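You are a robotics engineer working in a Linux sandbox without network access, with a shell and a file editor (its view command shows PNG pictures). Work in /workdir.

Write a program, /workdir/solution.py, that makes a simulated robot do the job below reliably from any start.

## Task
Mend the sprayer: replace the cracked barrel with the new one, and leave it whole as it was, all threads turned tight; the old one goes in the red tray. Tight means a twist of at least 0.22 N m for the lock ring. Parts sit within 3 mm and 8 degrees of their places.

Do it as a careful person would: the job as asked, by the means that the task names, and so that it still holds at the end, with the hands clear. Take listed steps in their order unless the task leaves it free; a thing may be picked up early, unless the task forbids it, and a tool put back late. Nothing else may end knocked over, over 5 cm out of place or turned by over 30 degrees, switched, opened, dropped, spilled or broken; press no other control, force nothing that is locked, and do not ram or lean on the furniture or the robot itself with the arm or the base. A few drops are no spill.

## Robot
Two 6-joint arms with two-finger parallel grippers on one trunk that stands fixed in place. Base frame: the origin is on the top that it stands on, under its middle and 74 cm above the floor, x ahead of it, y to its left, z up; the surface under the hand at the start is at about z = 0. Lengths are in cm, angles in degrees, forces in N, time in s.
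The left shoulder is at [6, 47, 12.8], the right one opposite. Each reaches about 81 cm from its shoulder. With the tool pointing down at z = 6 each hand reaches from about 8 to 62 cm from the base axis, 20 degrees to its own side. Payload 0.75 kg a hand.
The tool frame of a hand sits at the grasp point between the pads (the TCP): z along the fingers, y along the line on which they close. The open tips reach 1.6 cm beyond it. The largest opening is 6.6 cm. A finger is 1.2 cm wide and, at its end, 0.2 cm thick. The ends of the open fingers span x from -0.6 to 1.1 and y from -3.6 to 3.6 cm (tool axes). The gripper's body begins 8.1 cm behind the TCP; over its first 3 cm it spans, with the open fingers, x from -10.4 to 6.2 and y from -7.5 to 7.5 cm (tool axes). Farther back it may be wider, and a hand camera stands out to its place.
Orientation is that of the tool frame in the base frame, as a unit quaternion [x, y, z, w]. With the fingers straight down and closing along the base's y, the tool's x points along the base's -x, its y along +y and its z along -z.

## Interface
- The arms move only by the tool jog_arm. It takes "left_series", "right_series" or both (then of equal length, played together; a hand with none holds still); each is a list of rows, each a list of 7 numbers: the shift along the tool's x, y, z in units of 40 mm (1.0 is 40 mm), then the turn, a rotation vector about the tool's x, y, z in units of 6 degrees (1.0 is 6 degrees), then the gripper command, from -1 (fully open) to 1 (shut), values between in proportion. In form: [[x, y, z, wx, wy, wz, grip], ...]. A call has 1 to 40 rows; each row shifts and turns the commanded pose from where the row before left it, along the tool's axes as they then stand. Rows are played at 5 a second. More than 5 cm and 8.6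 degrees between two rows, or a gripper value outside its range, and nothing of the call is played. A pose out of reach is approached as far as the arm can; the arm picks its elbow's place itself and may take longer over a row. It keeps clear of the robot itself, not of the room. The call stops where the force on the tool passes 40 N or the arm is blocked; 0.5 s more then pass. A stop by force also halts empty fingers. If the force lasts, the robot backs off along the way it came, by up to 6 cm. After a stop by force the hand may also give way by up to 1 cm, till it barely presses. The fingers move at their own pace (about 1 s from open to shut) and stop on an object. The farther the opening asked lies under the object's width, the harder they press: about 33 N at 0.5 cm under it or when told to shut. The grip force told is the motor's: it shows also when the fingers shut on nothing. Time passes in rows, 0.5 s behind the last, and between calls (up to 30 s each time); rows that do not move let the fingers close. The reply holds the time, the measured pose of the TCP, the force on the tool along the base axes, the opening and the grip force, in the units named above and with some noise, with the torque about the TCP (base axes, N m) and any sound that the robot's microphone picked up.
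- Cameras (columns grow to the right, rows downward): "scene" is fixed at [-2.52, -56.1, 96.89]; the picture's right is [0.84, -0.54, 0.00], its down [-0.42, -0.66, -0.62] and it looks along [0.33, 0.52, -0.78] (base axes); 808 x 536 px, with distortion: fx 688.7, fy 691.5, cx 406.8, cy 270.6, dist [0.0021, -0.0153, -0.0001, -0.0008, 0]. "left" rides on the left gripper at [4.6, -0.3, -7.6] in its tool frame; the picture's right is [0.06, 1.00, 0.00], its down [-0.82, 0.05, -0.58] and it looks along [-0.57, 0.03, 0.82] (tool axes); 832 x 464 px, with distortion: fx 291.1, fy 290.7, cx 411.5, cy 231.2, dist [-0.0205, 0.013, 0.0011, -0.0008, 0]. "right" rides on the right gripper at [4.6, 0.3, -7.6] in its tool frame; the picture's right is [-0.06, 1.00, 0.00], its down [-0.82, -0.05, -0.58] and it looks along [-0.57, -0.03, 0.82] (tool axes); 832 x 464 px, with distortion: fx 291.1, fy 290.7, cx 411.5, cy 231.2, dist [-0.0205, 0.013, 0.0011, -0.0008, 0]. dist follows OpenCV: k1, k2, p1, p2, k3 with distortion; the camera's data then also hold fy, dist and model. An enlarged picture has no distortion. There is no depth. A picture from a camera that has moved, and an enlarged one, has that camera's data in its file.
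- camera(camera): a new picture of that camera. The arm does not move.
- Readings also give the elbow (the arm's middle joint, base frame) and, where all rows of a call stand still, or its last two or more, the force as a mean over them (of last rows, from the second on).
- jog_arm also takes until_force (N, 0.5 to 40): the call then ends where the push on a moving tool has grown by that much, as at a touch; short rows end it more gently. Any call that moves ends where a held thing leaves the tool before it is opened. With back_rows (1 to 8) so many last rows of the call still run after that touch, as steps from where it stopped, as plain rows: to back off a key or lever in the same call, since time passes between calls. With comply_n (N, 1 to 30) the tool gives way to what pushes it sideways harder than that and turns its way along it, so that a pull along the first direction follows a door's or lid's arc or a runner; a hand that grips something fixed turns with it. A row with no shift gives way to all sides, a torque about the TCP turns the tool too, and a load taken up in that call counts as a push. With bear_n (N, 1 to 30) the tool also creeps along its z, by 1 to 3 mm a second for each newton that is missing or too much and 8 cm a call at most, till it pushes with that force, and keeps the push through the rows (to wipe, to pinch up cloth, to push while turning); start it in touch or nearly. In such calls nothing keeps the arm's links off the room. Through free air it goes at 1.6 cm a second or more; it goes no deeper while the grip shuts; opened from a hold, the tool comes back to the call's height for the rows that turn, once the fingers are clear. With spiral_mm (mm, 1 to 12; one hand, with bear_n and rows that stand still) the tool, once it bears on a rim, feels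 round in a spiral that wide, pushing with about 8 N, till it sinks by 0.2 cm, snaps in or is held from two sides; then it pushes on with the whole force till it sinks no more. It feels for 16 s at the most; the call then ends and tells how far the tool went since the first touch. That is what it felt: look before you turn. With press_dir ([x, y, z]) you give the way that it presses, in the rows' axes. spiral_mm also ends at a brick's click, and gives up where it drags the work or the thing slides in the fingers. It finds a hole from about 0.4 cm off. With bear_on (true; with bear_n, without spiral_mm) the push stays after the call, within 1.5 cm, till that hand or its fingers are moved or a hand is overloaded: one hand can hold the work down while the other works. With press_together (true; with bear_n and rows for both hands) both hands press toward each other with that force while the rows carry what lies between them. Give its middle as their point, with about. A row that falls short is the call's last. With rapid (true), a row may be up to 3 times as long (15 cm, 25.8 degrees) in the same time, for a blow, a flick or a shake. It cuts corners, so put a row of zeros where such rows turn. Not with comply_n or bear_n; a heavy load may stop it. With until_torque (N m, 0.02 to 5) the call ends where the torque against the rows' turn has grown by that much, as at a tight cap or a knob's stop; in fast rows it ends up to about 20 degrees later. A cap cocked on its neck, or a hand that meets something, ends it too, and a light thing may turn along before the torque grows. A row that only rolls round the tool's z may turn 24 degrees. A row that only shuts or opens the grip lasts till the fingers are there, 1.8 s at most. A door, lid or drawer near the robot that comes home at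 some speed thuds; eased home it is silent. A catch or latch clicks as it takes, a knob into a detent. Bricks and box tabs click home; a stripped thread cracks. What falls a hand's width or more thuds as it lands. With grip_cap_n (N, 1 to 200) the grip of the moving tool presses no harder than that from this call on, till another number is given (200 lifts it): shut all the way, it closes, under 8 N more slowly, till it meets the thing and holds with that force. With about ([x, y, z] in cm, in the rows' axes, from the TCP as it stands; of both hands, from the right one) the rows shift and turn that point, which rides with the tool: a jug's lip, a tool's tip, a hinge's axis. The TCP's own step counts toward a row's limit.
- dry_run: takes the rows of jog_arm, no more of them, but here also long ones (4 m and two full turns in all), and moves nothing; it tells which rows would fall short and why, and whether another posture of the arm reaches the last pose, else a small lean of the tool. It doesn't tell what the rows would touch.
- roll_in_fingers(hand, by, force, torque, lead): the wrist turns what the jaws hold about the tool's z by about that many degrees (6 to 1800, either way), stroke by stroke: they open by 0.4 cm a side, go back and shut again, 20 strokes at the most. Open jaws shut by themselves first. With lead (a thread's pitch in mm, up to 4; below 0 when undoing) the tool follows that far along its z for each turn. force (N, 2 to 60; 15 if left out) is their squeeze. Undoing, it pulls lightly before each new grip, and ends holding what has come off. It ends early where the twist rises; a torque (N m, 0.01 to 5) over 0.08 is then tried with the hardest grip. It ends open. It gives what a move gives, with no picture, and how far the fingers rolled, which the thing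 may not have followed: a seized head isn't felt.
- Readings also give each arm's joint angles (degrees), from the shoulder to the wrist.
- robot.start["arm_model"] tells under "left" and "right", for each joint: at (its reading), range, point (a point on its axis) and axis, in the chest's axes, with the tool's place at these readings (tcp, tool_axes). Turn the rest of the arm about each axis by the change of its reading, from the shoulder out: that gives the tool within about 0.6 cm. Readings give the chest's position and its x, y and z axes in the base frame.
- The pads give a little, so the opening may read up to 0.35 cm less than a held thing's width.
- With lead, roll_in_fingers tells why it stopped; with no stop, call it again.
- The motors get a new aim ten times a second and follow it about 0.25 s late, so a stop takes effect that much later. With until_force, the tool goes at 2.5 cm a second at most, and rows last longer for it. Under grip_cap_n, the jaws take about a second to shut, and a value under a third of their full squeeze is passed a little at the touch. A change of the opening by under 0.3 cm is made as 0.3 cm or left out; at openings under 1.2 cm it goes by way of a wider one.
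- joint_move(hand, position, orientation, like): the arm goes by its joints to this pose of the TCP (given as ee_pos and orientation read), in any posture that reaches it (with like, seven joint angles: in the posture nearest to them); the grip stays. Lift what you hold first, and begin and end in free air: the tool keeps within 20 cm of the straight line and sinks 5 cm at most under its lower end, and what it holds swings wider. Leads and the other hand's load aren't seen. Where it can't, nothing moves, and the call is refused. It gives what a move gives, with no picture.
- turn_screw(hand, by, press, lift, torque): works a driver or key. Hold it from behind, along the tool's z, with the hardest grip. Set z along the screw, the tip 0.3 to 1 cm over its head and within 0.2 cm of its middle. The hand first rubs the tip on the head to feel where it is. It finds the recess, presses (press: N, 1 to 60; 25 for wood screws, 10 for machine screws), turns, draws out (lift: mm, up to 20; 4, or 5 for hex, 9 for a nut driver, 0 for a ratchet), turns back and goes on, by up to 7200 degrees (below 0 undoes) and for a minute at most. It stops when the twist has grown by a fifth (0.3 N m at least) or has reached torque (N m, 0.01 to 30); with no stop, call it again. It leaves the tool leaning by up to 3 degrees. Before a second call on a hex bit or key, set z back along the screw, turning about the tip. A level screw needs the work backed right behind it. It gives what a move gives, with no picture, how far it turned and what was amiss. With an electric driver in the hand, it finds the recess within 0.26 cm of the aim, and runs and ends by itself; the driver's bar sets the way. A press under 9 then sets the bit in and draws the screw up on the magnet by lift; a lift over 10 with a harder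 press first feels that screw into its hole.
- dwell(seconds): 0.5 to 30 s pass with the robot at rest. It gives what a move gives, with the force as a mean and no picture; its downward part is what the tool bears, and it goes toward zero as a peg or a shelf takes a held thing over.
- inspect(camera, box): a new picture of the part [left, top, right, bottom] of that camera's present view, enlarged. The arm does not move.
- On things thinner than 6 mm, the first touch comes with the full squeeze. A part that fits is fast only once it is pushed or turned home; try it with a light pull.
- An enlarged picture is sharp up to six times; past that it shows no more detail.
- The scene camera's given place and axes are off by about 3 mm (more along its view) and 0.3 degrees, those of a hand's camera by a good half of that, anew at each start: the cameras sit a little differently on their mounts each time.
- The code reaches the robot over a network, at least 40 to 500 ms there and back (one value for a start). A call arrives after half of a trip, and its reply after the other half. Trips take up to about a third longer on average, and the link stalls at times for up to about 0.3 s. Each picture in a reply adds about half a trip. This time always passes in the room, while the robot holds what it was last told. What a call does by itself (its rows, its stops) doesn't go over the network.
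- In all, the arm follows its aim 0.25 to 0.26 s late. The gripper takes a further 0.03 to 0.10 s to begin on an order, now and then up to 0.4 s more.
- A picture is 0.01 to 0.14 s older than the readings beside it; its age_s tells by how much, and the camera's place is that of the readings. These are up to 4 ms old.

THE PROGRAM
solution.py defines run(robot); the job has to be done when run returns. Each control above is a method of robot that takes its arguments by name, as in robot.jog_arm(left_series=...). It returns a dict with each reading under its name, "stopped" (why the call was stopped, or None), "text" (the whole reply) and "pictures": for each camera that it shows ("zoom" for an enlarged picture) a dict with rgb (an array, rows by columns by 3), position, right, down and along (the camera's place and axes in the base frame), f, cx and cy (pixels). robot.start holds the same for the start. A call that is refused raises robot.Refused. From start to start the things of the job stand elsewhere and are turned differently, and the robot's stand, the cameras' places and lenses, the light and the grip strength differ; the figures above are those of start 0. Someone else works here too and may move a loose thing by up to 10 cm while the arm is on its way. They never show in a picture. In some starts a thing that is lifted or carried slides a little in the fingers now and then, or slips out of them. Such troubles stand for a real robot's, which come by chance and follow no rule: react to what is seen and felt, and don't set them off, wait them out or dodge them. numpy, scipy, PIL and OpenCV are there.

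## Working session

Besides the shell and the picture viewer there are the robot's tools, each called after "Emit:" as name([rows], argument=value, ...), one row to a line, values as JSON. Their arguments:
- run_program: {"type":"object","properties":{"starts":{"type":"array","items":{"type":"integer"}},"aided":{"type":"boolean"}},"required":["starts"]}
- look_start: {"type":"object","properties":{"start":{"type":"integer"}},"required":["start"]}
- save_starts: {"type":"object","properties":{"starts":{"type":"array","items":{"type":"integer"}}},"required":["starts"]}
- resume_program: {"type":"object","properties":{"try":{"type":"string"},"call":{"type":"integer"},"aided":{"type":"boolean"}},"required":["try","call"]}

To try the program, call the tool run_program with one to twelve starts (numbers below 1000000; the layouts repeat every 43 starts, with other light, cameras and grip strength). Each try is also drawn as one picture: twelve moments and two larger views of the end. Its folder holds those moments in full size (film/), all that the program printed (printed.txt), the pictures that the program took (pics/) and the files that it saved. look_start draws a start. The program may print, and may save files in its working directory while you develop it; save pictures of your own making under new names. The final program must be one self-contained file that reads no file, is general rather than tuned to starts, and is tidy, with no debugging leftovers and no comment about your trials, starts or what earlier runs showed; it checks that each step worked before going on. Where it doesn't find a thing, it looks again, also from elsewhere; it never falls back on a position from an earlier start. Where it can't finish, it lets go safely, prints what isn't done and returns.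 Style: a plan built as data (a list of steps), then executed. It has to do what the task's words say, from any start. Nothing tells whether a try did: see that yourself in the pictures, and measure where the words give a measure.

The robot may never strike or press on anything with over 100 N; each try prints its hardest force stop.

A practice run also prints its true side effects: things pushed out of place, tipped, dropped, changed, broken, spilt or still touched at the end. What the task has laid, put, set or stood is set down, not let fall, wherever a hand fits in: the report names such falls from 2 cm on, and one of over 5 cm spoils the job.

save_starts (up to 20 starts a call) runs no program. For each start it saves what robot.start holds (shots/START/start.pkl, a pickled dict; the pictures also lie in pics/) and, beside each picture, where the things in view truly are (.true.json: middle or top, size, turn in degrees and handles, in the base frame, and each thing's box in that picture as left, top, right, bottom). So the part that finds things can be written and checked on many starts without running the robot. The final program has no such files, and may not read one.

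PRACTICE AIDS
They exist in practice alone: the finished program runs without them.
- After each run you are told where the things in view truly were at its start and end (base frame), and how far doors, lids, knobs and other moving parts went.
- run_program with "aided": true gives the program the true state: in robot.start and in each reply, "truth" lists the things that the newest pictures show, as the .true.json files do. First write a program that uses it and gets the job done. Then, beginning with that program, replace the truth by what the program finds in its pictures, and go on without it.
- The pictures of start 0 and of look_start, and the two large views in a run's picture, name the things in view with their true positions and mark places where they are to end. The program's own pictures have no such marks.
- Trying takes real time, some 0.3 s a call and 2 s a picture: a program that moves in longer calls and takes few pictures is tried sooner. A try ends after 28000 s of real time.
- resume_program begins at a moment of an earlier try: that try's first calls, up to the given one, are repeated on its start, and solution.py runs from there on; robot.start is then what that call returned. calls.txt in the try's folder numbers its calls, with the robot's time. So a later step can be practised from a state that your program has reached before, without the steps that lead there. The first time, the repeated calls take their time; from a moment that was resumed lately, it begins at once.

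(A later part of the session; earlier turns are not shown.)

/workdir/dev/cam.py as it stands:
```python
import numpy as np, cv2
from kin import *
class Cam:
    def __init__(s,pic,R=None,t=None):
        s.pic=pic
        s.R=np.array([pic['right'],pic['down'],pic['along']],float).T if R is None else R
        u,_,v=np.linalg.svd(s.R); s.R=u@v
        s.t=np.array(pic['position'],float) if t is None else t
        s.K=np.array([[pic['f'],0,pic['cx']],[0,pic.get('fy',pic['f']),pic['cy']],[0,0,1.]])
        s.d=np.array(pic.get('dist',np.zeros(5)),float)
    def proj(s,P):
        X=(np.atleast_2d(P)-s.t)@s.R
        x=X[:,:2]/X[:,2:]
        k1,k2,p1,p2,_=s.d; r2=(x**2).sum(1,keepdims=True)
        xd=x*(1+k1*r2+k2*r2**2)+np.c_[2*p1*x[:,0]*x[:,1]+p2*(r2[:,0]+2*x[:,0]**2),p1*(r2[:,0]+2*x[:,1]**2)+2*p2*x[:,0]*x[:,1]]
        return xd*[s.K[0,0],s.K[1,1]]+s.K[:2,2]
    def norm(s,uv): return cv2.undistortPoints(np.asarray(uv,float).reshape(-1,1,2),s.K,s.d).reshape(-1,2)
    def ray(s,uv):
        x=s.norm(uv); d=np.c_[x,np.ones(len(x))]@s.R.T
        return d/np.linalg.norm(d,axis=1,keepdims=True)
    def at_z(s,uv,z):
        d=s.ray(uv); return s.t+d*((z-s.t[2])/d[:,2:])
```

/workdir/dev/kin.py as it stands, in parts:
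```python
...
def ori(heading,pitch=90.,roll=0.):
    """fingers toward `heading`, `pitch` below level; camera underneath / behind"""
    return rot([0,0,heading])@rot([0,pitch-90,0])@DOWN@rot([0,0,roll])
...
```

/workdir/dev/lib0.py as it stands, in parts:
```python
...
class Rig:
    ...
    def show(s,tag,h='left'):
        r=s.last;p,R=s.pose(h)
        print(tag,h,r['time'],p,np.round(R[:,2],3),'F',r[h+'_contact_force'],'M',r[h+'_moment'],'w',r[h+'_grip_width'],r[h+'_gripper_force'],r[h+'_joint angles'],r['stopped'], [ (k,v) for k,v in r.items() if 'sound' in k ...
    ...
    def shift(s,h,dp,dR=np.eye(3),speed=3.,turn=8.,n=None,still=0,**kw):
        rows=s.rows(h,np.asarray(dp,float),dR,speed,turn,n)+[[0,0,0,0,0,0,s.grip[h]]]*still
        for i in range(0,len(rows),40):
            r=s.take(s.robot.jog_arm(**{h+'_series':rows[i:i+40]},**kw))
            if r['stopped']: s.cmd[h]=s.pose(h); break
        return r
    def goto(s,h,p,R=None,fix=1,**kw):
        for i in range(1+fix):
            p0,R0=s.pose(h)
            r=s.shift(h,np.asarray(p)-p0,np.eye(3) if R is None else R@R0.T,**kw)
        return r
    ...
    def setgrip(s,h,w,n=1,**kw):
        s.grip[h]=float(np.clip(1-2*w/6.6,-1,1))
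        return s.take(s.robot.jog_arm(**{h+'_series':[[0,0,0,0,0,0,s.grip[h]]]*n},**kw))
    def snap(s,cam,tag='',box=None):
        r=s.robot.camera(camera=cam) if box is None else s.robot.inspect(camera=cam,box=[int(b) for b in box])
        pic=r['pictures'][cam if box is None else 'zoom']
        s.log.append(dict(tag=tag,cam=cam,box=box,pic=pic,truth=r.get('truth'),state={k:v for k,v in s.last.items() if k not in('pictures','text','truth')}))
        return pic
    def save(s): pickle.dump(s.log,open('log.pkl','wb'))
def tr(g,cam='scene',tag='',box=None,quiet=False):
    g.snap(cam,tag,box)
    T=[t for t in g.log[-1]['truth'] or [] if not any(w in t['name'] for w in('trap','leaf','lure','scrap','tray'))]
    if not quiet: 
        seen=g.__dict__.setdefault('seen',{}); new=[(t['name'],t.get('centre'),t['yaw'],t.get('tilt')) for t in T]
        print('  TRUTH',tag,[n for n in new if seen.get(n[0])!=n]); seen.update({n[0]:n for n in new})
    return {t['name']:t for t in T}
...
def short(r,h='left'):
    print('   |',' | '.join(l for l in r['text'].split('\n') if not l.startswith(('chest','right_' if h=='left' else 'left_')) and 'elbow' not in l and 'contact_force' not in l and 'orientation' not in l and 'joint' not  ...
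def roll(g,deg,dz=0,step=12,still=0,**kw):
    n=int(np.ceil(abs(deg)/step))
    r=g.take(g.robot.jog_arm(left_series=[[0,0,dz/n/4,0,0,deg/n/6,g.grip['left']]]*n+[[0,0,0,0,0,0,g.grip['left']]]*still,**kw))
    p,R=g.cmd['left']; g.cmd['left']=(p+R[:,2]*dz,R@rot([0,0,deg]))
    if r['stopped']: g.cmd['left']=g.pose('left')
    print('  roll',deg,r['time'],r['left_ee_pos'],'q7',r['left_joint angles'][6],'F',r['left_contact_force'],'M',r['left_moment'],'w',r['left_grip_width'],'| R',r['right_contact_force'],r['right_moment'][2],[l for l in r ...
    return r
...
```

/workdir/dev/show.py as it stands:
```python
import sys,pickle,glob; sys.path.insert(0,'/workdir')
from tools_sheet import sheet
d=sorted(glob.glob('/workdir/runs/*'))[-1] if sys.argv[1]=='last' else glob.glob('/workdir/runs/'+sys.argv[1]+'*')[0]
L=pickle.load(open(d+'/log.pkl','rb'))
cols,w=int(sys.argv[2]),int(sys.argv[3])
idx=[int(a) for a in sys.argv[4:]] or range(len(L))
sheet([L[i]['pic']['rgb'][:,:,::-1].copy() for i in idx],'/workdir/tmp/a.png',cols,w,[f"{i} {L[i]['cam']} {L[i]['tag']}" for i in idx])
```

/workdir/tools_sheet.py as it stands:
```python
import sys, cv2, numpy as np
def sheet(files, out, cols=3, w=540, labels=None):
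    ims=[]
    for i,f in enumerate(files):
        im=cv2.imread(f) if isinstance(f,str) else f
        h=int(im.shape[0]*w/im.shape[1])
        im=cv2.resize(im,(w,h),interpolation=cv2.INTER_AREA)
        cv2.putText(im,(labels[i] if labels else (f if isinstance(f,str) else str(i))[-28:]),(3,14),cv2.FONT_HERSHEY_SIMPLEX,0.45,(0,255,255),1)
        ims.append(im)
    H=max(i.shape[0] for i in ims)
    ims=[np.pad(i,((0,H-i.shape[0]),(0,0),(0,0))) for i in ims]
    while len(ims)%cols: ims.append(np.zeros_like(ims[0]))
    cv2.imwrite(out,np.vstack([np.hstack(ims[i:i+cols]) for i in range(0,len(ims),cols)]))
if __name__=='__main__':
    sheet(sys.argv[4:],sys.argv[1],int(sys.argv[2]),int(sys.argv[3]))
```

```bash
cd /workdir; d=$(ls -d runs/* | tail -1);  tail -1 $d/calls.txt; cat $d/printed.txt | cut -c1-260 | head -48
```

```text
329 555.4 s inspect
  TRUTH over [0, 0, 0] [('hand sprayer', [30.4, 14.0, 7.9], -92.0, 0), ('barrel', [23.5, -10.9, 5.3], 38.0, 0), ('pump plunger', [23.8, 34.1, 4.5], -95.0, 0), ('dosing cup', [18.0, 27.7, 2.1], -98.0, 0), ('lock ring', [24.1, 42.9, 1.3], -42.0, 0), ('cracked ba
   | time: 376.3 | ee_pos: [30.56, 14.05, 26.49] | moment: [0.18, 0.21, 0.01] | grip_width: 2.81 | gripper_force: 33.2 | stopped in row 3 (left hand): the force on the tool changed by as much as was asked; the commanded pose now lies o
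  TRUTH   then [('cracked barrel', [30.7, 14.1, 21.3], -92.0, 0)]
  TRUTH over [0, 0.25, 0] [('cracked barrel', [30.5, 14.4, 21.8], -92.0, 0)]
   | time: 385.1 | ee_pos: [30.26, 14.25, 25.48] | moment: [-0.27, -0.09, -0.03] | grip_width: 2.81 | gripper_force: 33.3 | stopped in row 8 (left hand): the force on the tool changed by as much as was asked; the commanded pose now lie
  TRUTH   then [('cracked barrel', [30.4, 14.3, 20.4], -92.0, 1)]
  TRUTH over [0.35, 0, 0] [('cracked barrel', [31.0, 14.2, 21.7], -92.0, 0)]
   | time: 393.4 | ee_pos: [30.81, 14.15, 26.26] | moment: [-0.17, -0.2, 0.01] | grip_width: 2.81 | gripper_force: 32.9 | stopped in row 4 (left hand): the force on the tool changed by as much as was asked; the commanded pose now lies 
  TRUTH   then [('cracked barrel', [31.0, 14.3, 21.1], -92.0, 0)]
  TRUTH over [-0.5, 0, 0] [('cracked barrel', [30.0, 14.1, 21.8], -92.0, 0)]
   | time: 401.6 | ee_pos: [29.84, 14.05, 26.62] | moment: [0.15, 0.25, -0.05] | grip_width: 2.81 | gripper_force: 32.7 | stopped in row 3 (left hand): the force on the tool changed by as much as was asked; the commanded pose now lies 
  TRUTH   then [('cracked barrel', [30.0, 14.1, 21.5], -92.0, 0)]
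   | time: 415.5 | ee_pos: [29.99, 14.14, 18.74] | mean force: [6.54, -8.2, 3.09] | moment: [0.08, -0.03, 0.0] | grip_width: 2.79 | gripper_force: 33.2
h: 1.35
right_gripper_force: 33.1
right_joint angles: [59.0, 27.7, 0.0, 110.4, 145.2, 36.9, -157.2]
right_elbow: [15.9, -30.58, 36.61]
left joints allow a turn about the tool's z of: [220.0, -120.0]
chest position: [-0.01, -0.01, 12.82]
chest axes: [[1.0, 0.0, 0.0], [0.0, 1.0, 0.0], [0.0, 0.0, 1.0]]
  TRUTH spiral [('cracked barrel', [30.3, 14.1, 13.6], -93.0, 3)]
   | time: 418.1 | ee_pos: [30.05, 14.17, 17.79] | moment: [-0.25, -0.17, -0.04] | grip_width: 2.79 | gripper_force: 32.8 | stopped in row 5 (left hand): the force on the tool changed by as much as was asked; the commanded pose now lie
  TRUTH in [('cracked barrel', [30.3, 14.1, 12.6], -93.0, 1)]
  TRUTH free [('cracked barrel', [30.3, 14.2, 12.6], -93.0, 0)]
  TRUTH ring over [('lock ring', [30.3, 14.3, 20.3], 78.0, 1), ('cracked barrel', [30.3, 14.1, 12.6], -92.0, 0)]
   | time: 452.5 | ee_pos: [30.25, 14.25, 20.71] | moment: [-0.19, -0.18, 0.0] | grip_width: 5.22 | gripper_force: 32.8 | stopped in row 2 (left hand): the force on the tool changed by as much as was asked; the commanded pose now lies 
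  TRUTH ring on [('lock ring', [30.3, 14.3, 20.2], 78.0, 1)]
  roll 180 460.2 [30.3, 14.29, 20.32] q7 -6.6 F [5.3, -8.4, 3.5] M [0.17, 0.12, 0.0] w 5.22 | R [-0.3, 0.7, -0.1] -0.05 []
  TRUTH turned [('lock ring', [30.3, 14.3, 19.8], -102.0, 1)]
[18.4, 21.1]
  roll -180 465.5 [30.33, 14.25, 20.34] q7 173.3 F [6.9, -8.2, 3.9] M [0.09, 0.19, -0.01] w 6.59 | R [-0.3, 0.1, 0.0] -0.02 []
  roll 180 474.6 [30.32, 14.33, 20.16] q7 -6.6 F [1.2, -1.9, 0.7] M [-0.06, -0.19, 0.01] w 0.0 | R [-0.8, 0.3, 0.4] -0.03 []
  TRUTH turned [('lock ring', [30.4, 14.1, 16.5], -91.0, 0), ('cracked barrel', [30.4, 14.1, 12.6], -92.0, 0)]
[15.2, 17.8]
  roll -180 480.3 [30.29, 14.36, 20.16] q7 173.0 F [2.7, -2.2, 0.6] M [-0.09, 0.0, 0.01] w 6.59 | R [0.3, 0.4, 0.0] 0.02 []
  roll 180 489.3 [30.33, 14.34, 20.04] q7 -6.6 F [3.7, -6.4, 4.1] M [0.26, 0.1, 0.01] w 0.0 | R [-0.3, 0.6, 0.0] 0.0 []
  TRUTH turned []
[15.2, 17.8]
  roll -180 494.9 [30.34, 14.35, 19.91] q7 173.1 F [2.0, -3.7, 0.4] M [-0.11, 0.04, 0.01] w 6.59 | R [-0.2, 0.4, -0.4] 0.03 []
  roll 180 504.0 [30.31, 14.36, 19.82] q7 -6.5 F [2.3, -2.5, 3.4] M [0.09, 0.17, 0.01] w 0.0 | R [0.1, -0.1, 0.6] -0.03 []
  TRUTH turned []
[15.2, 17.8]
  roll -180 509.6 [30.31, 14.36, 19.69] q7 173.2 F [3.5, -4.7, 2.5] M [0.1, 0.14, 0.0] w 6.59 | R [0.0, -0.3, -0.2] -0.03 []
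  roll 180 518.7 [30.32, 14.36, 19.55] q7 -6.4 F [5.1, -5.4, 4.7] M [0.17, 0.24, 0.06] w 0.0 | R [-0.3, -0.5, 0.1] -0.02 []
  TRUTH turned []
[15.2, 17.8]
  roll -180 524.2 [30.31, 14.3, 19.5] q7 172.8 F [3.1, -5.6, 4.3] M [0.23, 0.1, 0.01] w 6.59 | R [0.6, 1.3, -0.1] 0.0 []
  roll 180 533.2 [30.32, 14.34, 19.27] q7 -6.4 F [2.4, -3.6, 2.9] M [0.05, 0.13, -0.01] w 0.0 | R [0.5, 0.2, -0.6] 0.01 []
```

```bash
cd /workdir; grep -n ' 4[45][0-9]\.[0-9] s' runs/010_start0/calls.txt | cut -d: -f2 | tr '\n' ';'; cat > solution.py <<'EOF'
import sys; sys.path.insert(0,'/workdir/dev')
from lib0 import *
def xy(T,n): return np.array([*T[n]['centre'][:2],0])
B=[380,40,470,100]
def run(robot):
    robot.start.update(robot.dwell(seconds=.5))
    g=Rig(robot); g.scene=g.snap('scene'); R=ori(0)
    g.goto('left',[30.3,14.2,19],ori(120),speed=.5)
    for i in range(6):
        short(g.shift('left',-.5*E,speed=.25,still=2))
        if g.last['left_mean force'][2]>8: break
    tr(g,'left','ring on',B)
    for i in range(8):
        r=roll(g,180,.15,step=6,until_torque=.15); T=tr(g,'left','turned',B); print(T['lock ring']['foot_top_z'])
        if r['stopped']: break
        g.setgrip('left',6.6); roll(g,-180,step=20); g.setgrip('left',0)
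    for i in range(8):
        r=roll(g,1.5,step=2,still=2)
        if abs(r['left_moment'][2])>.5: break
    T=tr(g,'left','tight',B); print(T['lock ring'])
    g.save()
EOF
```

```text
282 440.0 s jog_arm;283 441.3 s jog_arm;284 445.5 s jog_arm;285 446.7 s jog_arm;286 447.9 s jog_arm;287 449.1 s jog_arm;288 450.3 s jog_arm;289 450.8 s camera;290 452.5 s jog_arm;291 453.0 s inspect;
```

Emit:
resume_program(try="runs/010_start0", call=289, aided=true)

```text
start 0: the program ran to its end; ended at 505 s after 27 calls; force stops 0; side effects: hs tank is still touched; hs barrel is still touched; picture: runs/011_start0/film.png
truly, at the start (base frame, cm): hand sprayer middle [31.4, 7.7, 7.9], turned -76.0 degrees; barrel middle [23.5, -10.9, 5.3], turned 38.0 degrees; dosing cup middle [31.4, 7.8, 18.5], turned -76.0 degrees; lock ring middle [31.4, 7.8, 15.9], turned -76.0 degrees; scrap top [37.3, 30.0, 0.4], turned -123.0 degrees; trap bucket middle [34.4, -40.0, 4.3], turned -90.0 degrees; lure basket middle [28.9, -57.5, 2.2], turned -90.0 degrees; red tray middle [37.3, 30.0, 1.2], turned -123.0 degrees; trap funnel middle [27.9, -25.0, 2.2], turned -90.0 degrees; leaflet middle [61.5, -40.0, 13.3], turned -90.0 degrees; trap roof middle [43.4, -25.0, 0.9], turned -90.0 degrees; leaflet middle [60.1, 5.3, 13.3], turned -91.0 degrees
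truly, at the end (base frame, cm): hand sprayer middle [30.5, 14.2, 8.0], turned -97.0 degrees; barrel middle [23.4, -10.9, 5.3], turned 38.0 degrees; pump plunger middle [23.8, 34.1, 4.5], turned -95.0 degrees; dosing cup middle [18.0, 27.7, 2.1], turned -98.0 degrees; lock ring middle [30.5, 14.4, 16.2], turned 73.0 degrees; cracked barrel middle [30.5, 14.4, 12.6], turned -97.0 degrees; scrap top [37.3, 30.0, 0.4], turned -123.0 degrees; red tray middle [37.3, 30.0, 1.2], turned -123.0 degrees; leaflet middle [60.1, 5.3, 13.3], turned -91.0 degrees; trap funnel middle [27.9, -25.0, 2.2], turned -90.0 degrees; trap roof middle [43.4, -25.0, 0.9], turned -90.0 degrees
02] | grip_width: 5.22 | gripper_force: 32.9
   | time: 465.6 | ee_pos: [30.31, 14.17, 17.02] | mean force: [0.96, -2.17, 5.59] | moment: [0.29, 0.36, 0.0] | grip_width: 5.22 | gripper_force: 33.7
   | time: 467.5 | ee_pos: [30.36, 14.15, 17.0] | mean force: [3.01, -4.42, 14.61] | moment: [0.27, 0.44, 0.0] | grip_width: 5.21 | gripper_force: 32.5
  TRUTH ring on [('hand sprayer', [30.4, 14.0, 7.9], -92.0, 0), ('barrel', [23.5, -10.9, 5.3], 38.0, 0), ('pump plunger', [23.8, 34.1, 4.5], -95.0, 0), ('dosing cup', [18.0, 27.7, 2.1], -98.0, 0), ('lock ring', [30.4, 14.1, 16.5], 78.0, 0), ('cracked barrel', [30.4, 14.2, 12.6], -92.0, 0)]
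  roll 180 476.0 [30.35, 14.11, 16.81] q7 -6.2 F [1.2, -1.9, 12.5] M [0.02, 0.76, 0.06] w 5.22 | R [0.2, 0.2, -1.0] 0.0 []
  TRUTH turned [('lock ring', [30.4, 14.1, 16.3], -101.0, 0)]
[15.0, 17.6]
  roll -180 480.9 [30.35, 14.34, 16.05] q7 172.9 F [-1.0, 1.5, -0.1] M [-0.11, -0.1, -0.02] w 6.59 | R [0.4, 0.7, -0.6] 0.01 []
  roll 180 490.3 [30.28, 14.18, 15.92] q7 -6.3 F [-1.0, -1.3, 2.9] M [0.25, 0.13, 0.03] w 5.21 | R [0.1, 1.3, -1.2] -0.07 []
  TRUTH turned [('hand sprayer', [30.3, 14.1, 8.0], -92.0, 1), ('lock ring', [30.2, 14.3, 16.2], 79.0, 1), ('cracked barrel', [30.2, 14.3, 12.7], -92.0, 1)]
[14.9, 17.6]
  roll -180 495.3 [30.37, 14.22, 15.7] q7 173.1 F [-1.0, 1.1, 0.8] M [-0.1, -0.1, 0.03] w 6.59 | R [0.3, 2.2, -0.9] -0.04 []
  roll 180 498.6 [30.47, 14.27, 15.67] q7 172.3 F [1.5, -1.4, 0.1] M [0.14, 0.15, -0.06] w 5.62 | R [-2.2, -0.2, -1.7] 0.14 ['stopped in row 3 (left hand): the torque grew by the amount asked; the commanded pose is now the measured one']
  TRUTH turned [('hand sprayer', [30.4, 14.2, 8.0], -97.0, 1), ('barrel', [23.4, -10.9, 5.3], 38.0, 1), ('lock ring', [30.4, 14.4, 16.2], 74.0, 1), ('cracked barrel', [30.4, 14.4, 12.6], -97.0, 1)]
[14.9, 17.6]
  roll 1.5 501.1 [30.48, 14.28, 15.67] q7 172.7 F [0.0, -0.1, -0.4] M [0.09, 0.1, 0.17] w 5.62 | R [-2.0, -1.5, -1.1] 0.05 []
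  roll 1.5 502.8 [30.52, 14.29, 15.67] q7 172.3 F [2.8, -4.3, 1.0] M [0.18, 0.16, 0.38] w 5.6 | R [-2.1, -0.8, -0.7] -0.09 []
  roll 1.5 504.4 [30.54, 14.27, 15.67] q7 171.8 F [1.2, -1.4, -0.4] M [-0.14, 0.16, 0.53] w 5.62 | R [-1.6, 0.4, -1.1] -0.13 []
  TRUTH tight [('hand sprayer', [30.5, 14.2, 8.0], -97.0, 1), ('lock ring', [30.5, 14.4, 16.2], 73.0, 1), ('cracked barrel', [30.5, 14.4, 12.6], -97.0, 1)]
{'name': 'lock ring', 'centre': [30.5, 14.4, 16.2], 'size': [5.5, 5.5, 2.6], 'yaw': 73.0, 'tilt': 1, 'foot_top_z': [14.9, 17.6]}
```

```bash
cd /workdir; d=$(ls -d runs/* | tail -1);  tail -1 $d/calls.txt; cat $d/printed.txt | cut -c1-240 | head -14
```

```text
316 504.9 s inspect
   | time: 458.1 | ee_pos: [30.37, 14.27, 18.66] | mean force: [4.05, -5.43, 3.89] | moment: [0.25, 0.12, -0.03] | grip_width: 5.22 | gripper_force: 32.5
   | time: 460.0 | ee_pos: [30.33, 14.28, 18.28] | mean force: [3.63, -5.22, 4.15] | moment: [0.27, 0.15, 0.01] | grip_width: 5.22 | gripper_force: 33.0
   | time: 461.9 | ee_pos: [30.34, 14.27, 17.85] | mean force: [3.05, -4.35, 3.5] | moment: [0.26, 0.09, -0.03] | grip_width: 5.22 | gripper_force: 32.4
   | time: 463.7 | ee_pos: [30.35, 14.21, 17.52] | mean force: [1.9, -3.65, 5.07] | moment: [0.22, 0.1, -0.02] | grip_width: 5.22 | gripper_force: 32.9
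   | time: 465.6 | ee_pos: [30.31, 14.17, 17.02] | mean force: [0.96, -2.17, 5.59] | moment: [0.29, 0.36, 0.0] | grip_width: 5.22 | gripper_force: 33.7
   | time: 467.5 | ee_pos: [30.36, 14.15, 17.0] | mean force: [3.01, -4.42, 14.61] | moment: [0.27, 0.44, 0.0] | grip_width: 5.21 | gripper_force: 32.5
  TRUTH ring on [('hand sprayer', [30.4, 14.0, 7.9], -92.0, 0), ('barrel', [23.5, -10.9, 5.3], 38.0, 0), ('pump plunger', [23.8, 34.1, 4.5], -95.0, 0), ('dosing cup', [18.0, 27.7, 2.1], -98.0, 0), ('lock ring', [30.4, 14.1, 16.5], 78.0, 0),
  roll 180 476.0 [30.35, 14.11, 16.81] q7 -6.2 F [1.2, -1.9, 12.5] M [0.02, 0.76, 0.06] w 5.22 | R [0.2, 0.2, -1.0] 0.0 []
  TRUTH turned [('lock ring', [30.4, 14.1, 16.3], -101.0, 0)]
[15.0, 17.6]
  roll -180 480.9 [30.35, 14.34, 16.05] q7 172.9 F [-1.0, 1.5, -0.1] M [-0.11, -0.1, -0.02] w 6.59 | R [0.4, 0.7, -0.6] 0.01 []
  roll 180 490.3 [30.28, 14.18, 15.92] q7 -6.3 F [-1.0, -1.3, 2.9] M [0.25, 0.13, 0.03] w 5.21 | R [0.1, 1.3, -1.2] -0.07 []
  TRUTH turned [('hand sprayer', [30.3, 14.1, 8.0], -92.0, 1), ('lock ring', [30.2, 14.3, 16.2], 79.0, 1), ('cracked barrel', [30.2, 14.3, 12.7], -92.0, 1)]
[14.9, 17.6]
```

```bash
cd /workdir
mkdir -p src; cat > src/a_geom.py <<'EOF'
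import itertools

import cv2
import numpy as np
from scipy import ndimage
from scipy.spatial.transform import Rotation

UP = np.array([0.0, 0.0, 1.0])


# ---------------------------------------------------------------- geometry (cm, degrees)

def vec(*values):
    return np.array(values, float)


def unit(v):
    return v / (np.linalg.norm(v, axis=-1, keepdims=True) + 1e-12)


def length(v):
    return float(np.linalg.norm(v))


def wrap(angle):
    return (angle + 180.0) % 360.0 - 180.0


def turn(rotation_vector):
    return cv2.Rodrigues(np.radians(np.asarray(rotation_vector, float)))[0]


def turn_of(matrix):
    return Rotation.from_matrix(matrix).as_rotvec(degrees=True)


def spin(angle):
    return turn([0, 0, angle])


def bearing(v):
    return float(np.degrees(np.arctan2(v[1], v[0])))


def angle_between(a, b):
    return float(np.degrees(np.arctan2(length(np.cross(a, b)), np.dot(a, b))))


def swing(a, b):
    """The shortest rotation that takes direction a to direction b."""
    return turn(unit(np.cross(a, b)) * angle_between(a, b))


class Pose:
    """A place and a set of axes. `a @ b` chains poses, `a(points)` maps points."""

    def __init__(self, p=(0, 0, 0), R=None):
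        self.p = np.array(p, float)
        self.R = np.eye(3) if R is None else R

    def __call__(self, points):
        return np.asarray(points, float) @ self.R.T + self.p

    def __matmul__(self, other):
        return Pose(self(other.p), self.R @ other.R)

    def inverse(self):
        return Pose(-self.p @ self.R, self.R.T)

    def shifted(self, step):
        return Pose(self.p + step, self.R)

    def raised(self, height):
        return self.shifted(height * UP)

    def toward(self, other, share):
        return Pose(self.p + share * (other.p - self.p),
                    turn(share * turn_of(other.R @ self.R.T)) @ self.R)

    def gap(self, other):
        return length(other.p - self.p), length(turn_of(other.R @ self.R.T))

    @property
    def axis(self):
        return self.R[:, 2]

    @property
    def yaw(self):
        return bearing(self.R[:, 0])

    @property
    def tilt(self):
        return angle_between(self.axis, UP)


def standing(x, y, yaw=0.0, z=0.0):
    return Pose((x, y, z), spin(yaw))


def pointing(heading, pitch=90.0, roll=0.0):
    """Tool axes with the fingers toward `heading`, `pitch` below level, the camera underneath."""
    return spin(heading) @ turn([0, pitch + 90, 0]) @ spin(roll)

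EOF
cat > src/b_shapes.py <<'EOF'

# ---------------------------------------------------------------- the shapes of things

class Cone:
    """A solid of revolution from a to b, with a radius at each end."""

    def __init__(self, a, b, ra, rb, paint):
        a, b = vec(*a), vec(*b)
        self.frame = Pose(a, swing(UP, b - a) if length((b - a)[:2]) > 0 else np.eye(3))
        self.height, self.ra, self.rb, self.paint = length(b - a), ra, rb, paint
        self.slope = (rb - ra) / self.height

    def outline(self, eye, step):
        """Points on the two rims and on the sides as seen from `eye`, and the directions there."""
        points, along = [], []
        for z, radius in ((0.0, self.ra), (self.height, self.rb)):
            a = np.linspace(0, 2 * np.pi, max(8, int(2 * np.pi * radius / step)), endpoint=False)
            points.append(np.c_[radius * np.cos(a), radius * np.sin(a), z + 0 * a])
            along.append(np.c_[-np.sin(a), np.cos(a), 0 * a])
        e = (eye - self.frame.p) @ self.frame.R
        ratio = (self.ra + self.slope * e[2]) / (length(e[:2]) + 1e-9)
        if abs(ratio) < 1:
            count = max(1, int(self.height / step))
            z = (np.arange(count) + 0.5) * self.height / count
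            for a in np.arctan2(e[1], e[0]) + np.arccos(ratio) * vec(-1, 1):
                out = vec(np.cos(a), np.sin(a), 0)
                points.append(np.outer(self.ra + self.slope * z, out) + np.outer(z, UP))
                along.append(np.tile(unit(self.slope * out + UP), (count, 1)))
        return self.frame(np.vstack(points)), np.vstack(along) @ self.frame.R.T

    def depth(self, eye, rays):
        """How far each ray runs from `eye` till it meets the solid."""
        e, d = (eye - self.frame.p) @ self.frame.R, rays @ self.frame.R
        r, dr = self.ra - 0.005 + self.slope * e[2], self.slope * d[:, 2]
        a = d[:, 0] ** 2 + d[:, 1] ** 2 - dr ** 2
        b = d[:, :2] @ e[:2] - r * dr
        with np.errstate(invalid="ignore", divide="ignore"):
            side = (-b - np.sqrt(b * b - a * (e[:2] @ e[:2] - r * r))) / a
            z = e[2] + side * d[:, 2]
            best = np.where((side > 0) & (z >= 0) & (z <= self.height), side, np.inf)
            for z, radius in ((0.0, self.ra), (self.height, self.rb)):
                t = (z - e[2]) / d[:, 2]
                inside = np.hypot(e[0] + t * d[:, 0], e[1] + t * d[:, 1]) < radius - 0.005
                best = np.where(inside & (t > 0) & (t < best), t, best)
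        return best

    def distance(self, points):
        q = (points - self.frame.p) @ self.frame.R
        z = np.clip(q[:, 2], 0, self.height)
        out = np.maximum(np.hypot(q[:, 0], q[:, 1]) - self.ra - self.slope * z, 0)
        return np.hypot(out, q[:, 2] - z)


class Block:
    """A box between two corners."""

    def __init__(self, low, high, paint):
        self.low, self.high, self.paint = vec(*low), vec(*high), paint

    def outline(self, eye, step):
        points, along = [], []
        for k, direction in enumerate(np.eye(3)):
            size = self.high[k] - self.low[k]
            run = np.arange(step / 2, max(size, step), step).clip(0, size)
            for corner in itertools.product(*zip(self.low, self.high)):
                if corner[k] == self.low[k]:
                    points.append(vec(*corner) + np.outer(run, direction))
                    along.append(np.tile(direction, (len(run), 1)))
        return np.vstack(points), np.vstack(along)

    def depth(self, eye, rays):
        with np.errstate(invalid="ignore", divide="ignore"):
            a, b = (self.low + 0.005 - eye) / rays, (self.high - 0.005 - eye) / rays
        enter, leave = np.minimum(a, b).max(axis=1), np.maximum(a, b).min(axis=1)
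        return np.where((enter > 0) & (enter < leave), enter, np.inf)

    def distance(self, points):
        return np.linalg.norm(points - points.clip(self.low, self.high), axis=1)


def lathe(paint, *profile, lift=0.0):
    """Upright cones through (height, radius) pairs; two pairs at one height make a step."""
    return [Cone((0, 0, z0 + lift), (0, 0, z1 + lift), r0, r1, paint)
            for (z0, r0), (z1, r1) in zip(profile, profile[1:]) if z1 > z0]

EOF
cat > src/d_vision.py <<'EOF'

# ---------------------------------------------------------------- seeing

class View:
    """A picture with its camera. Colours are kept as tones: brightness, redness and blueness
    on a log scale, so that steps between two paints depend little on the light."""

    def __init__(self, picture, correction=None):
        axes = np.array([picture["right"], picture["down"], picture["along"]], float).T
        self.pose = Pose(picture["position"], Rotation.from_matrix(axes).as_matrix())
        if correction is not None:
            self.pose = correction @ self.pose
        self.focus = vec(picture["f"], picture.get("fy", picture["f"]))
        self.centre = vec(picture["cx"], picture["cy"])
        self.lens = np.array(picture.get("dist", np.zeros(5)), float)
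        self.rgb = np.asarray(picture["rgb"])
        self.size = vec(self.rgb.shape[1], self.rgb.shape[0])
        self.hidden = np.zeros(self.rgb.shape[:2], np.uint8)
        smooth = cv2.GaussianBlur(self.rgb.astype(np.float32), (0, 0), 0.9)
        r, g, b = cv2.split(np.log(smooth + 14))
        self.tones = cv2.merge([0.45 * np.log(smooth.mean(axis=2) + 14), r - g, b - g])

    def bend(self, flat):
        k1, k2, p1, p2, k3 = self.lens
        x, y = flat[..., 0], flat[..., 1]
        rr = np.minimum(x * x + y * y, 4.0)
        gain = 1 + rr * (k1 + rr * (k2 + rr * k3))
        return np.stack([x * gain + 2 * p1 * x * y + p2 * (rr + 2 * x * x),
                         y * gain + 2 * p2 * x * y + p1 * (rr + 2 * y * y)], axis=-1)

    def project(self, points):
        q = (np.asarray(points, float) - self.pose.p) @ self.pose.R
        flat = (q[..., :2] / np.maximum(q[..., 2:], 0.05)).clip(-4, 4)
        return self.bend(flat) * self.focus + self.centre

    def rays(self, pixels):
        bent = (np.asarray(pixels, float) - self.centre) / self.focus
        flat = bent
        for _ in range(6 if self.lens.any() else 0):
            flat = flat + 0.8 * (bent - self.bend(flat))
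        return unit(np.concatenate([flat, np.ones_like(flat[..., :1])], axis=-1) @ self.pose.R.T)

    def on_level(self, pixels, height):
        rays = self.rays(pixels)
        return self.pose.p + rays * (height - self.pose.p[2]) / np.minimum(rays[..., 2:], -1e-3)

    def scale(self, point):
        """Pixels to the centimetre at that point."""
        return self.focus[0] / max((point - self.pose.p) @ self.pose.axis, 1.0)

    def shows(self, pixels):
        inside = ((pixels > 2) & (pixels < self.size - 3)).all(axis=-1)
        at = np.where(inside[..., None], pixels, 0).astype(int)
        return inside & (self.hidden[at[..., 1], at[..., 0]] == 0)

    def sample(self, pixels, image=None):
        """Tones at a table of pixels (rows, columns, 2)."""
        return cv2.remap(self.tones if image is None else image, pixels.astype(np.float32), None,
                         cv2.INTER_LINEAR, borderMode=cv2.BORDER_REPLICATE)

    def hide(self, points, margin=0):
        hull = cv2.convexHull(self.project(points).astype(np.int32))
        cv2.fillConvexPoly(self.hidden, hull, 1)
        if margin:
            cv2.polylines(self.hidden, [hull], True, 1, 2 * int(margin) + 1)


def cast(shape, pose, eye, rays):
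    """Depth and paint of what each ray meets first."""
    eye, rays = (eye - pose.p) @ pose.R, rays @ pose.R
    depths = np.array([solid.depth(eye, rays) for solid in shape])
    nearest = depths.min(axis=0)
    paints = np.array([PAINT_NAMES.index(solid.paint) for solid in shape])[depths.argmin(axis=0)]
    return nearest, np.where(np.isfinite(nearest), paints, 0)


class Edges:
    """Where a shape at a pose would show a step of colour in a view, and what step."""

    def __init__(self, view, shape, pose, covers=(), step=0.25):
        eye = view.pose.p
        parts = [solid.outline((eye - pose.p) @ pose.R, step) for solid in shape]
        points, along = (np.vstack(column) for column in zip(*parts))
        world = pose(points)
        reach = np.linalg.norm(world - eye, axis=1)
        rays = (world - eye) / reach[:, None]
        seen = cast(shape, pose, eye, rays)[0] > reach - 0.06
        points, along, world = points[seen], along[seen], world[seen]
        pixels = view.project(world)
        normals = unit(view.project(world + 0.01 * along @ pose.R.T) - pixels)[:, ::-1] * (-1, 1)
        aside = max(1.5, 0.08 * view.scale(pose.p))
        rays = view.rays(np.vstack([pixels + aside * normals, pixels - aside * normals]))
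        depths, paints = (a.reshape(2, -1) for a in cast(shape, pose, eye, rays))
        keep = paints[0] != paints[1]
        self.possible = int(keep.sum())
        keep &= view.shows(pixels)
        for other, place in covers:
            keep &= np.isinf(cast(other, place, eye, rays)[0].reshape(2, -1)).all(axis=0)
        self.points, self.pixels, self.normals = points[keep], pixels[keep], normals[keep]
        self.paints = paints[:, keep]
        change = PAINT_TONES[self.paints[0]] - PAINT_TONES[self.paints[1]]
        self.strength = np.linalg.norm(change, axis=1).clip(0.1, 0.6)
        self.change = unit(change)
        self.either_way = np.linalg.norm(change, axis=1) < 0.1

    def __len__(self):
        return len(self.points)

    def match(self, difference):
        """How well tone differences (edges, cases, 3) agree with the steps that are expected."""
        along = np.einsum("eck,ek->ec", difference, self.change)
        size = np.linalg.norm(difference, axis=2)
        agreed = np.where(self.either_way[:, None], size, 2 * along - size)
        return agreed / self.strength[:, None]

    def best_shift(self, view, radius):
        """The shift of the whole outline, within `radius` pixels, that fits the picture best."""
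        gap = max(1.5, radius / 9)
        line = np.arange(-9, 10) * gap
        line = line[np.abs(line) <= radius + 1e-6]
        shifts = np.stack(np.meshgrid(line, line), axis=-1).reshape(-1, 2)
        at, out = self.pixels[:, None] + shifts, (gap + 0.5) * self.normals[:, None]
        match = self.match(view.sample(at + out) - view.sample(at - out))
        scores = (2 * match).clip(0, 1).mean(axis=0)
        return shifts[scores.argmax()], float(scores.max())

    def offsets(self, view, radius, width):
        """For each point, how far along its normal the likeliest step lies, and how clear it is."""
        gap = width / 3
        count = int(radius / gap) + 1
        line = np.arange(-count - 3, count + 4) * gap
        tones = view.sample(self.pixels[:, None] + line[:, None] * self.normals[:, None])
        line = line[3:-3]
        broad = self.match(tones[:, 6:] - tones[:, :-6])
        sharp = self.match(tones[:, 4:-2] - tones[:, 2:-4])
        liking = np.sqrt(broad.clip(0, 1) * sharp.clip(0, None)) * np.exp(-0.5 * (line / radius) ** 2)
        best = liking[:, 1:-1].argmax(axis=1) + 1
        rows = np.arange(len(self))
        before, peak, after = (sharp[rows, best + k] for k in (-1, 0, 1))
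        nudge = (0.5 * (after - before) / np.maximum(2 * peak - before - after, 1e-6)).clip(-1, 1)
        return line[best] + gap * nudge, (2.5 * broad[rows, best]).clip(0, 1)


class Fit:
    """A pose found in a picture. `quality` is the share of the outline that the picture bears out."""

    def __init__(self, pose, quality=0.0, share=0.0):
        self.pose, self.quality, self.share = pose, quality, share


def refine(view, shape, pose, pivot, freedom, reach=0.5, covers=(), step=0.25):
    """Draw a shape's outline onto the picture's edges. `freedom` is how far the pose is trusted:
    level shift, height, tilt and yaw. It turns about its own point `pivot`."""
    level, height, tilt, yaw = freedom
    trust = np.diag(1 / vec(level, level, height, tilt, tilt, yaw) ** 2)
    start, middle = pose, pose(pivot)
    scale = view.scale(middle)
    tight = max(1.2, 0.07 * scale)
    width = max(1.5, 0.05 * scale)

    def posed(x):
        R = turn(x[3:])
        return Pose(middle + x[:3] + R @ (start.p - middle), R @ start.R)

    x = np.zeros(6)
    for radius in np.geomspace(max(reach * scale, 2 * tight), 2 * tight, 4):
        edges = Edges(view, shape, posed(x), covers, step)
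        if len(edges) < 12:
            return Fit(posed(x))
        offsets, clear = edges.offsets(view, radius, width)
        goals = edges.pixels + offsets[:, None] * edges.normals

        def misses(x):
            return ((goals - view.project(posed(x)(edges.points))) * edges.normals).sum(axis=1)

        miss = misses(x)
        slope = np.array([(miss - misses(x + 0.01 * e)) / 0.01 for e in np.eye(6)]).T
        change = np.zeros(6)
        for softness in np.geomspace(radius, radius / 3, 5):
            weight = clear / (1 + ((miss - slope @ change) / softness) ** 2) ** 2
            weight *= 30 / len(edges) / (0.5 * tight) ** 2
            change = np.linalg.solve(slope.T @ (weight[:, None] * slope) + trust,
                                     slope.T @ (weight * miss) - trust @ x)
        x = x + change
    borne = clear * (np.abs(misses(x)) < 1.3 * tight)
    return Fit(posed(x), float(borne.mean()), len(edges) / max(edges.possible, 1))


def search(view, shape, poses, pivot, radius, freedom, covers=(), step=0.25, keep=1):
    """Try a shape within `radius` of each of the poses; gives the best fit."""
    tried = []
    for pose in poses:
        middle = pose(pivot)
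        edges = Edges(view, shape, pose, covers, 2 * step)
        if len(edges) >= max(8, 0.25 * edges.possible):
            shift, score = edges.best_shift(view, radius * view.scale(middle))
            moved = view.on_level(view.project(middle) + shift, middle[2])
            if freedom[1] >= freedom[0] or length(moved - middle) > 3 * radius:
                moved = view.pose.p + view.rays(view.project(middle) + shift) * length(middle - view.pose.p)
            tried.append((score * min(1.0, 0.5 + len(edges) / edges.possible), pose.shifted(moved - middle)))
    tried.sort(key=lambda case: -case[0])
    fits = [refine(view, shape, pose, pivot, freedom, max(0.3, radius / 4), covers, step)
            for _, pose in tried[:keep]]
    return max(fits, key=lambda fit: fit.quality * min(1.0, 0.5 + fit.share), default=Fit(poses[0]))

EOF
cat > src/c_parts.py <<'EOF'

PAINTS = {  # tones, counted from the table's
    "table": (0.0, 0.0, 0.0),
    "cream": (0.18, 0.06, -0.03),
    "black": (-0.42, 0.02, 0.08),
    "orange": (-0.08, 0.75, -0.35),
    "yellow": (0.0, 0.12, -0.85),
    "brass": (-0.12, 0.25, -0.7),
    "frosted": (0.02, -0.01, -0.02),
    "blue": (-0.25, -0.4, 0.55),
    "brown": (-0.3, 0.3, -0.3),
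    "red": (-0.2, 0.95, 0.0),
    "steel": (0.05, 0.1, -0.05),
}
PAINT_NAMES = list(PAINTS)
PAINT_TONES = np.array(list(PAINTS.values()))

# Every shape stands on the origin; the sprayer's handle points along its x.
BOTTLE = (lathe("cream", (0.3, 5.3), (9.6, 5.3), (10.9, 4.7), (11.9, 3.6), (12.4, 2.4))
          + lathe("black", (12.3, 2.85), (14.4, 2.85), (14.4, 2.05), (15.8, 2.05)))
FITTINGS = [
    Cone((2.6, 0, 13.4), (7.6, 0, 13.4), 0.9, 0.9, "black"),
    Cone((7.6, 0, 13.3), (8.85, 0, 12.1), 0.9, 0.9, "black"),
    Cone((8.95, 0, 5.4), (8.95, 0, 12.1), 0.9, 0.9, "black"),
    Block((4.7, -0.85, 14.2), (7.9, 0.85, 14.85), "orange"),
    Cone((-2.6, 0, 13.4), (-7.6, 0, 13.4), 0.55, 0.55, "black"),
    Cone((-7.6, 0, 13.4), (-8.7, 0, 13.4), 0.75, 0.75, "brass"),
    Cone((-8.7, 0, 13.4), (-9.8, 0, 13.4), 0.75, 0.3, "brass"),
    Cone((0, -2.7, 13.4), (0, -3.6, 13.4), 0.45, 0.45, "yellow"),
    Cone((0, -3.6, 13.4), (0, -4.2, 13.4), 0.8, 0.8, "yellow"),
]
def cup_shape(lift=0.0): return lathe("frosted", (0, 2.5), (4.1, 2.1), lift=lift)
def ring_shape(lift=0.0): return lathe("black", (0, 2.7), (1.9, 2.7), (1.9, 2.0), (2.6, 2.0), lift=lift)
def plunger_shape(lift=0.0): return lathe("orange", (0, 1.0), (0.7, 1.0), lift=lift)+lathe("steel", (0.7, .42), (7.0, .42), lift=lift)+lathe("orange", (7.0, 1.37), (8.7, 1.37),(9.0,1.15), lift=lift)
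def barrel_shape(paint,lift=0.0): return lathe("red",(0,1.45),(.3,1.45),lift=lift)+lathe(paint,(.3,1.43),(8.5,1.43),(8.5,1.95),(8.8,1.95),(8.8,1.43),(10.6,1.43),lift=lift)
EOF
cat > dev/load.py <<'EOF'
import glob,pickle,sys,json
sys.path.insert(0,'/workdir')
def source(upto='z'):
    return ''.join(open(f).read() for f in sorted(glob.glob('/workdir/src/*.py')) if f.split('/')[-1][0]<=upto)
exec(compile(source(),'all.py','exec'))
np.set_printoptions(precision=2,suppress=True,linewidth=170)
from tools_sheet import sheet
def log(n): return pickle.load(open(glob.glob(f'/workdir/runs/{n:03d}_*')[0]+'/log.pkl','rb'))
def draw(view,items,crop=True,size=540):
    im=view.rgb[:,:,::-1].copy(); im[view.hidden>0]=im[view.hidden>0]//2+np.array([40,0,0],np.uint8)
    E=[Edges(view,s,p,step=.2) for s,p in items]; px=np.vstack([e.pixels for e in E])
    lo,hi=(px.min(0),px.max(0)) if crop and len(px) else (np.zeros(2),view.size)
    mid=(lo+hi)/2; w=max(hi[0]-lo[0],(hi[1]-lo[1])*1.33)*(1.15 if crop else 1)+8; k=size/w
    M=np.array([[k,0,size/2-k*mid[0]],[0,k,size*.375-k*mid[1]]]); im=cv2.warpAffine(im,M,(size,int(size*.75)),flags=cv2.INTER_CUBIC)
    for u in px@M[:,:2].T+M[:,2]: cv2.circle(im,(int(u[0]*8),int(u[1]*8)),7,(0,255,0),-1,cv2.LINE_AA,3)
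    return im
def truth(e,name):
    for t in e['truth'] or []:
        if t['name']==name: return t
EOF
cat > dev/t2.py <<'EOF'
from load import *
import time
body=BOTTLE+FITTINGS
S={'cup':body+ring_shape(14.6)+cup_shape(16.5),'pl':body+ring_shape(14.6)+barrel_shape('brown',7.3)+plunger_shape(10.9),'ring':body+ring_shape(14.6)+barrel_shape('brown',7.3),'bar':body+barrel_shape('brown',7.3),'bare':body}
cases=[(4,36,'cup'),(6,2,'cup'),(6,15,'pl'),(7,13,'ring'),(9,5,'bar'),(9,14,'bare'),(5,0,'cup'),(4,26,'cup'),(4,1,'cup')]
ims=[]
for r,i,s in cases:
    e=log(r)[i]; v=View(e['pic']); t=truth(e,'hand sprayer') or dict(centre=[31.4,7.7,0],yaw=-76)
    P=standing(*t['centre'][:2],t['yaw'])@Pose((-.12,0,0))
    t0=time.time(); f=search(v,S[s],[P],vec(0,0,15),1.2,(1,1,3,5)); 
    print(r,i,f.pose(vec(0,0,15))-P(vec(0,0,15)),turn_of(f.pose.R@P.R.T),'%.2f %.2f %.2fs'%(f.quality,f.share,time.time()-t0)); ims.append(draw(v,[(S[s],f.pose)]))
sheet(ims,'/workdir/tmp/a.png',3,540)
EOF
cd dev; python3 t2.py
```

```text
4 36 [-0.62 -0.27 -0.17] [ 0.13 -0.11  0.54] 0.68 1.00 0.09s
6 2 [ 0.33 -0.15 -0.42] [ 0.18  0.18 -3.85] 0.72 1.00 0.10s
6 15 [ 0.28 -0.17 -0.45] [ 0.04  0.22 -4.01] 0.76 0.91 0.14s
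7 13 [ 0.29 -0.09 -0.47] [-0.17  0.62 -3.85] 0.74 0.92 0.06s
9 5 [ 0.29 -0.05 -0.3 ] [-0.38 -0.23 -3.43] 0.77 0.97 0.12s
9 14 [ 0.3  -0.07 -0.33] [-0.52  0.13 -3.33] 0.78 0.94 0.09s
5 0 [-0.32  0.45 -0.56] [-2.16  0.65 -0.16] 0.45 0.86 0.05s
4 26 [ 0.39  0.41 -0.15] [-0.68 -0.35  0.65] 0.52 1.00 0.05s
4 1 [-0.38 -0.25 -0.28] [ 0.15 -0.49 -3.16] 0.81 1.00 0.06s
```

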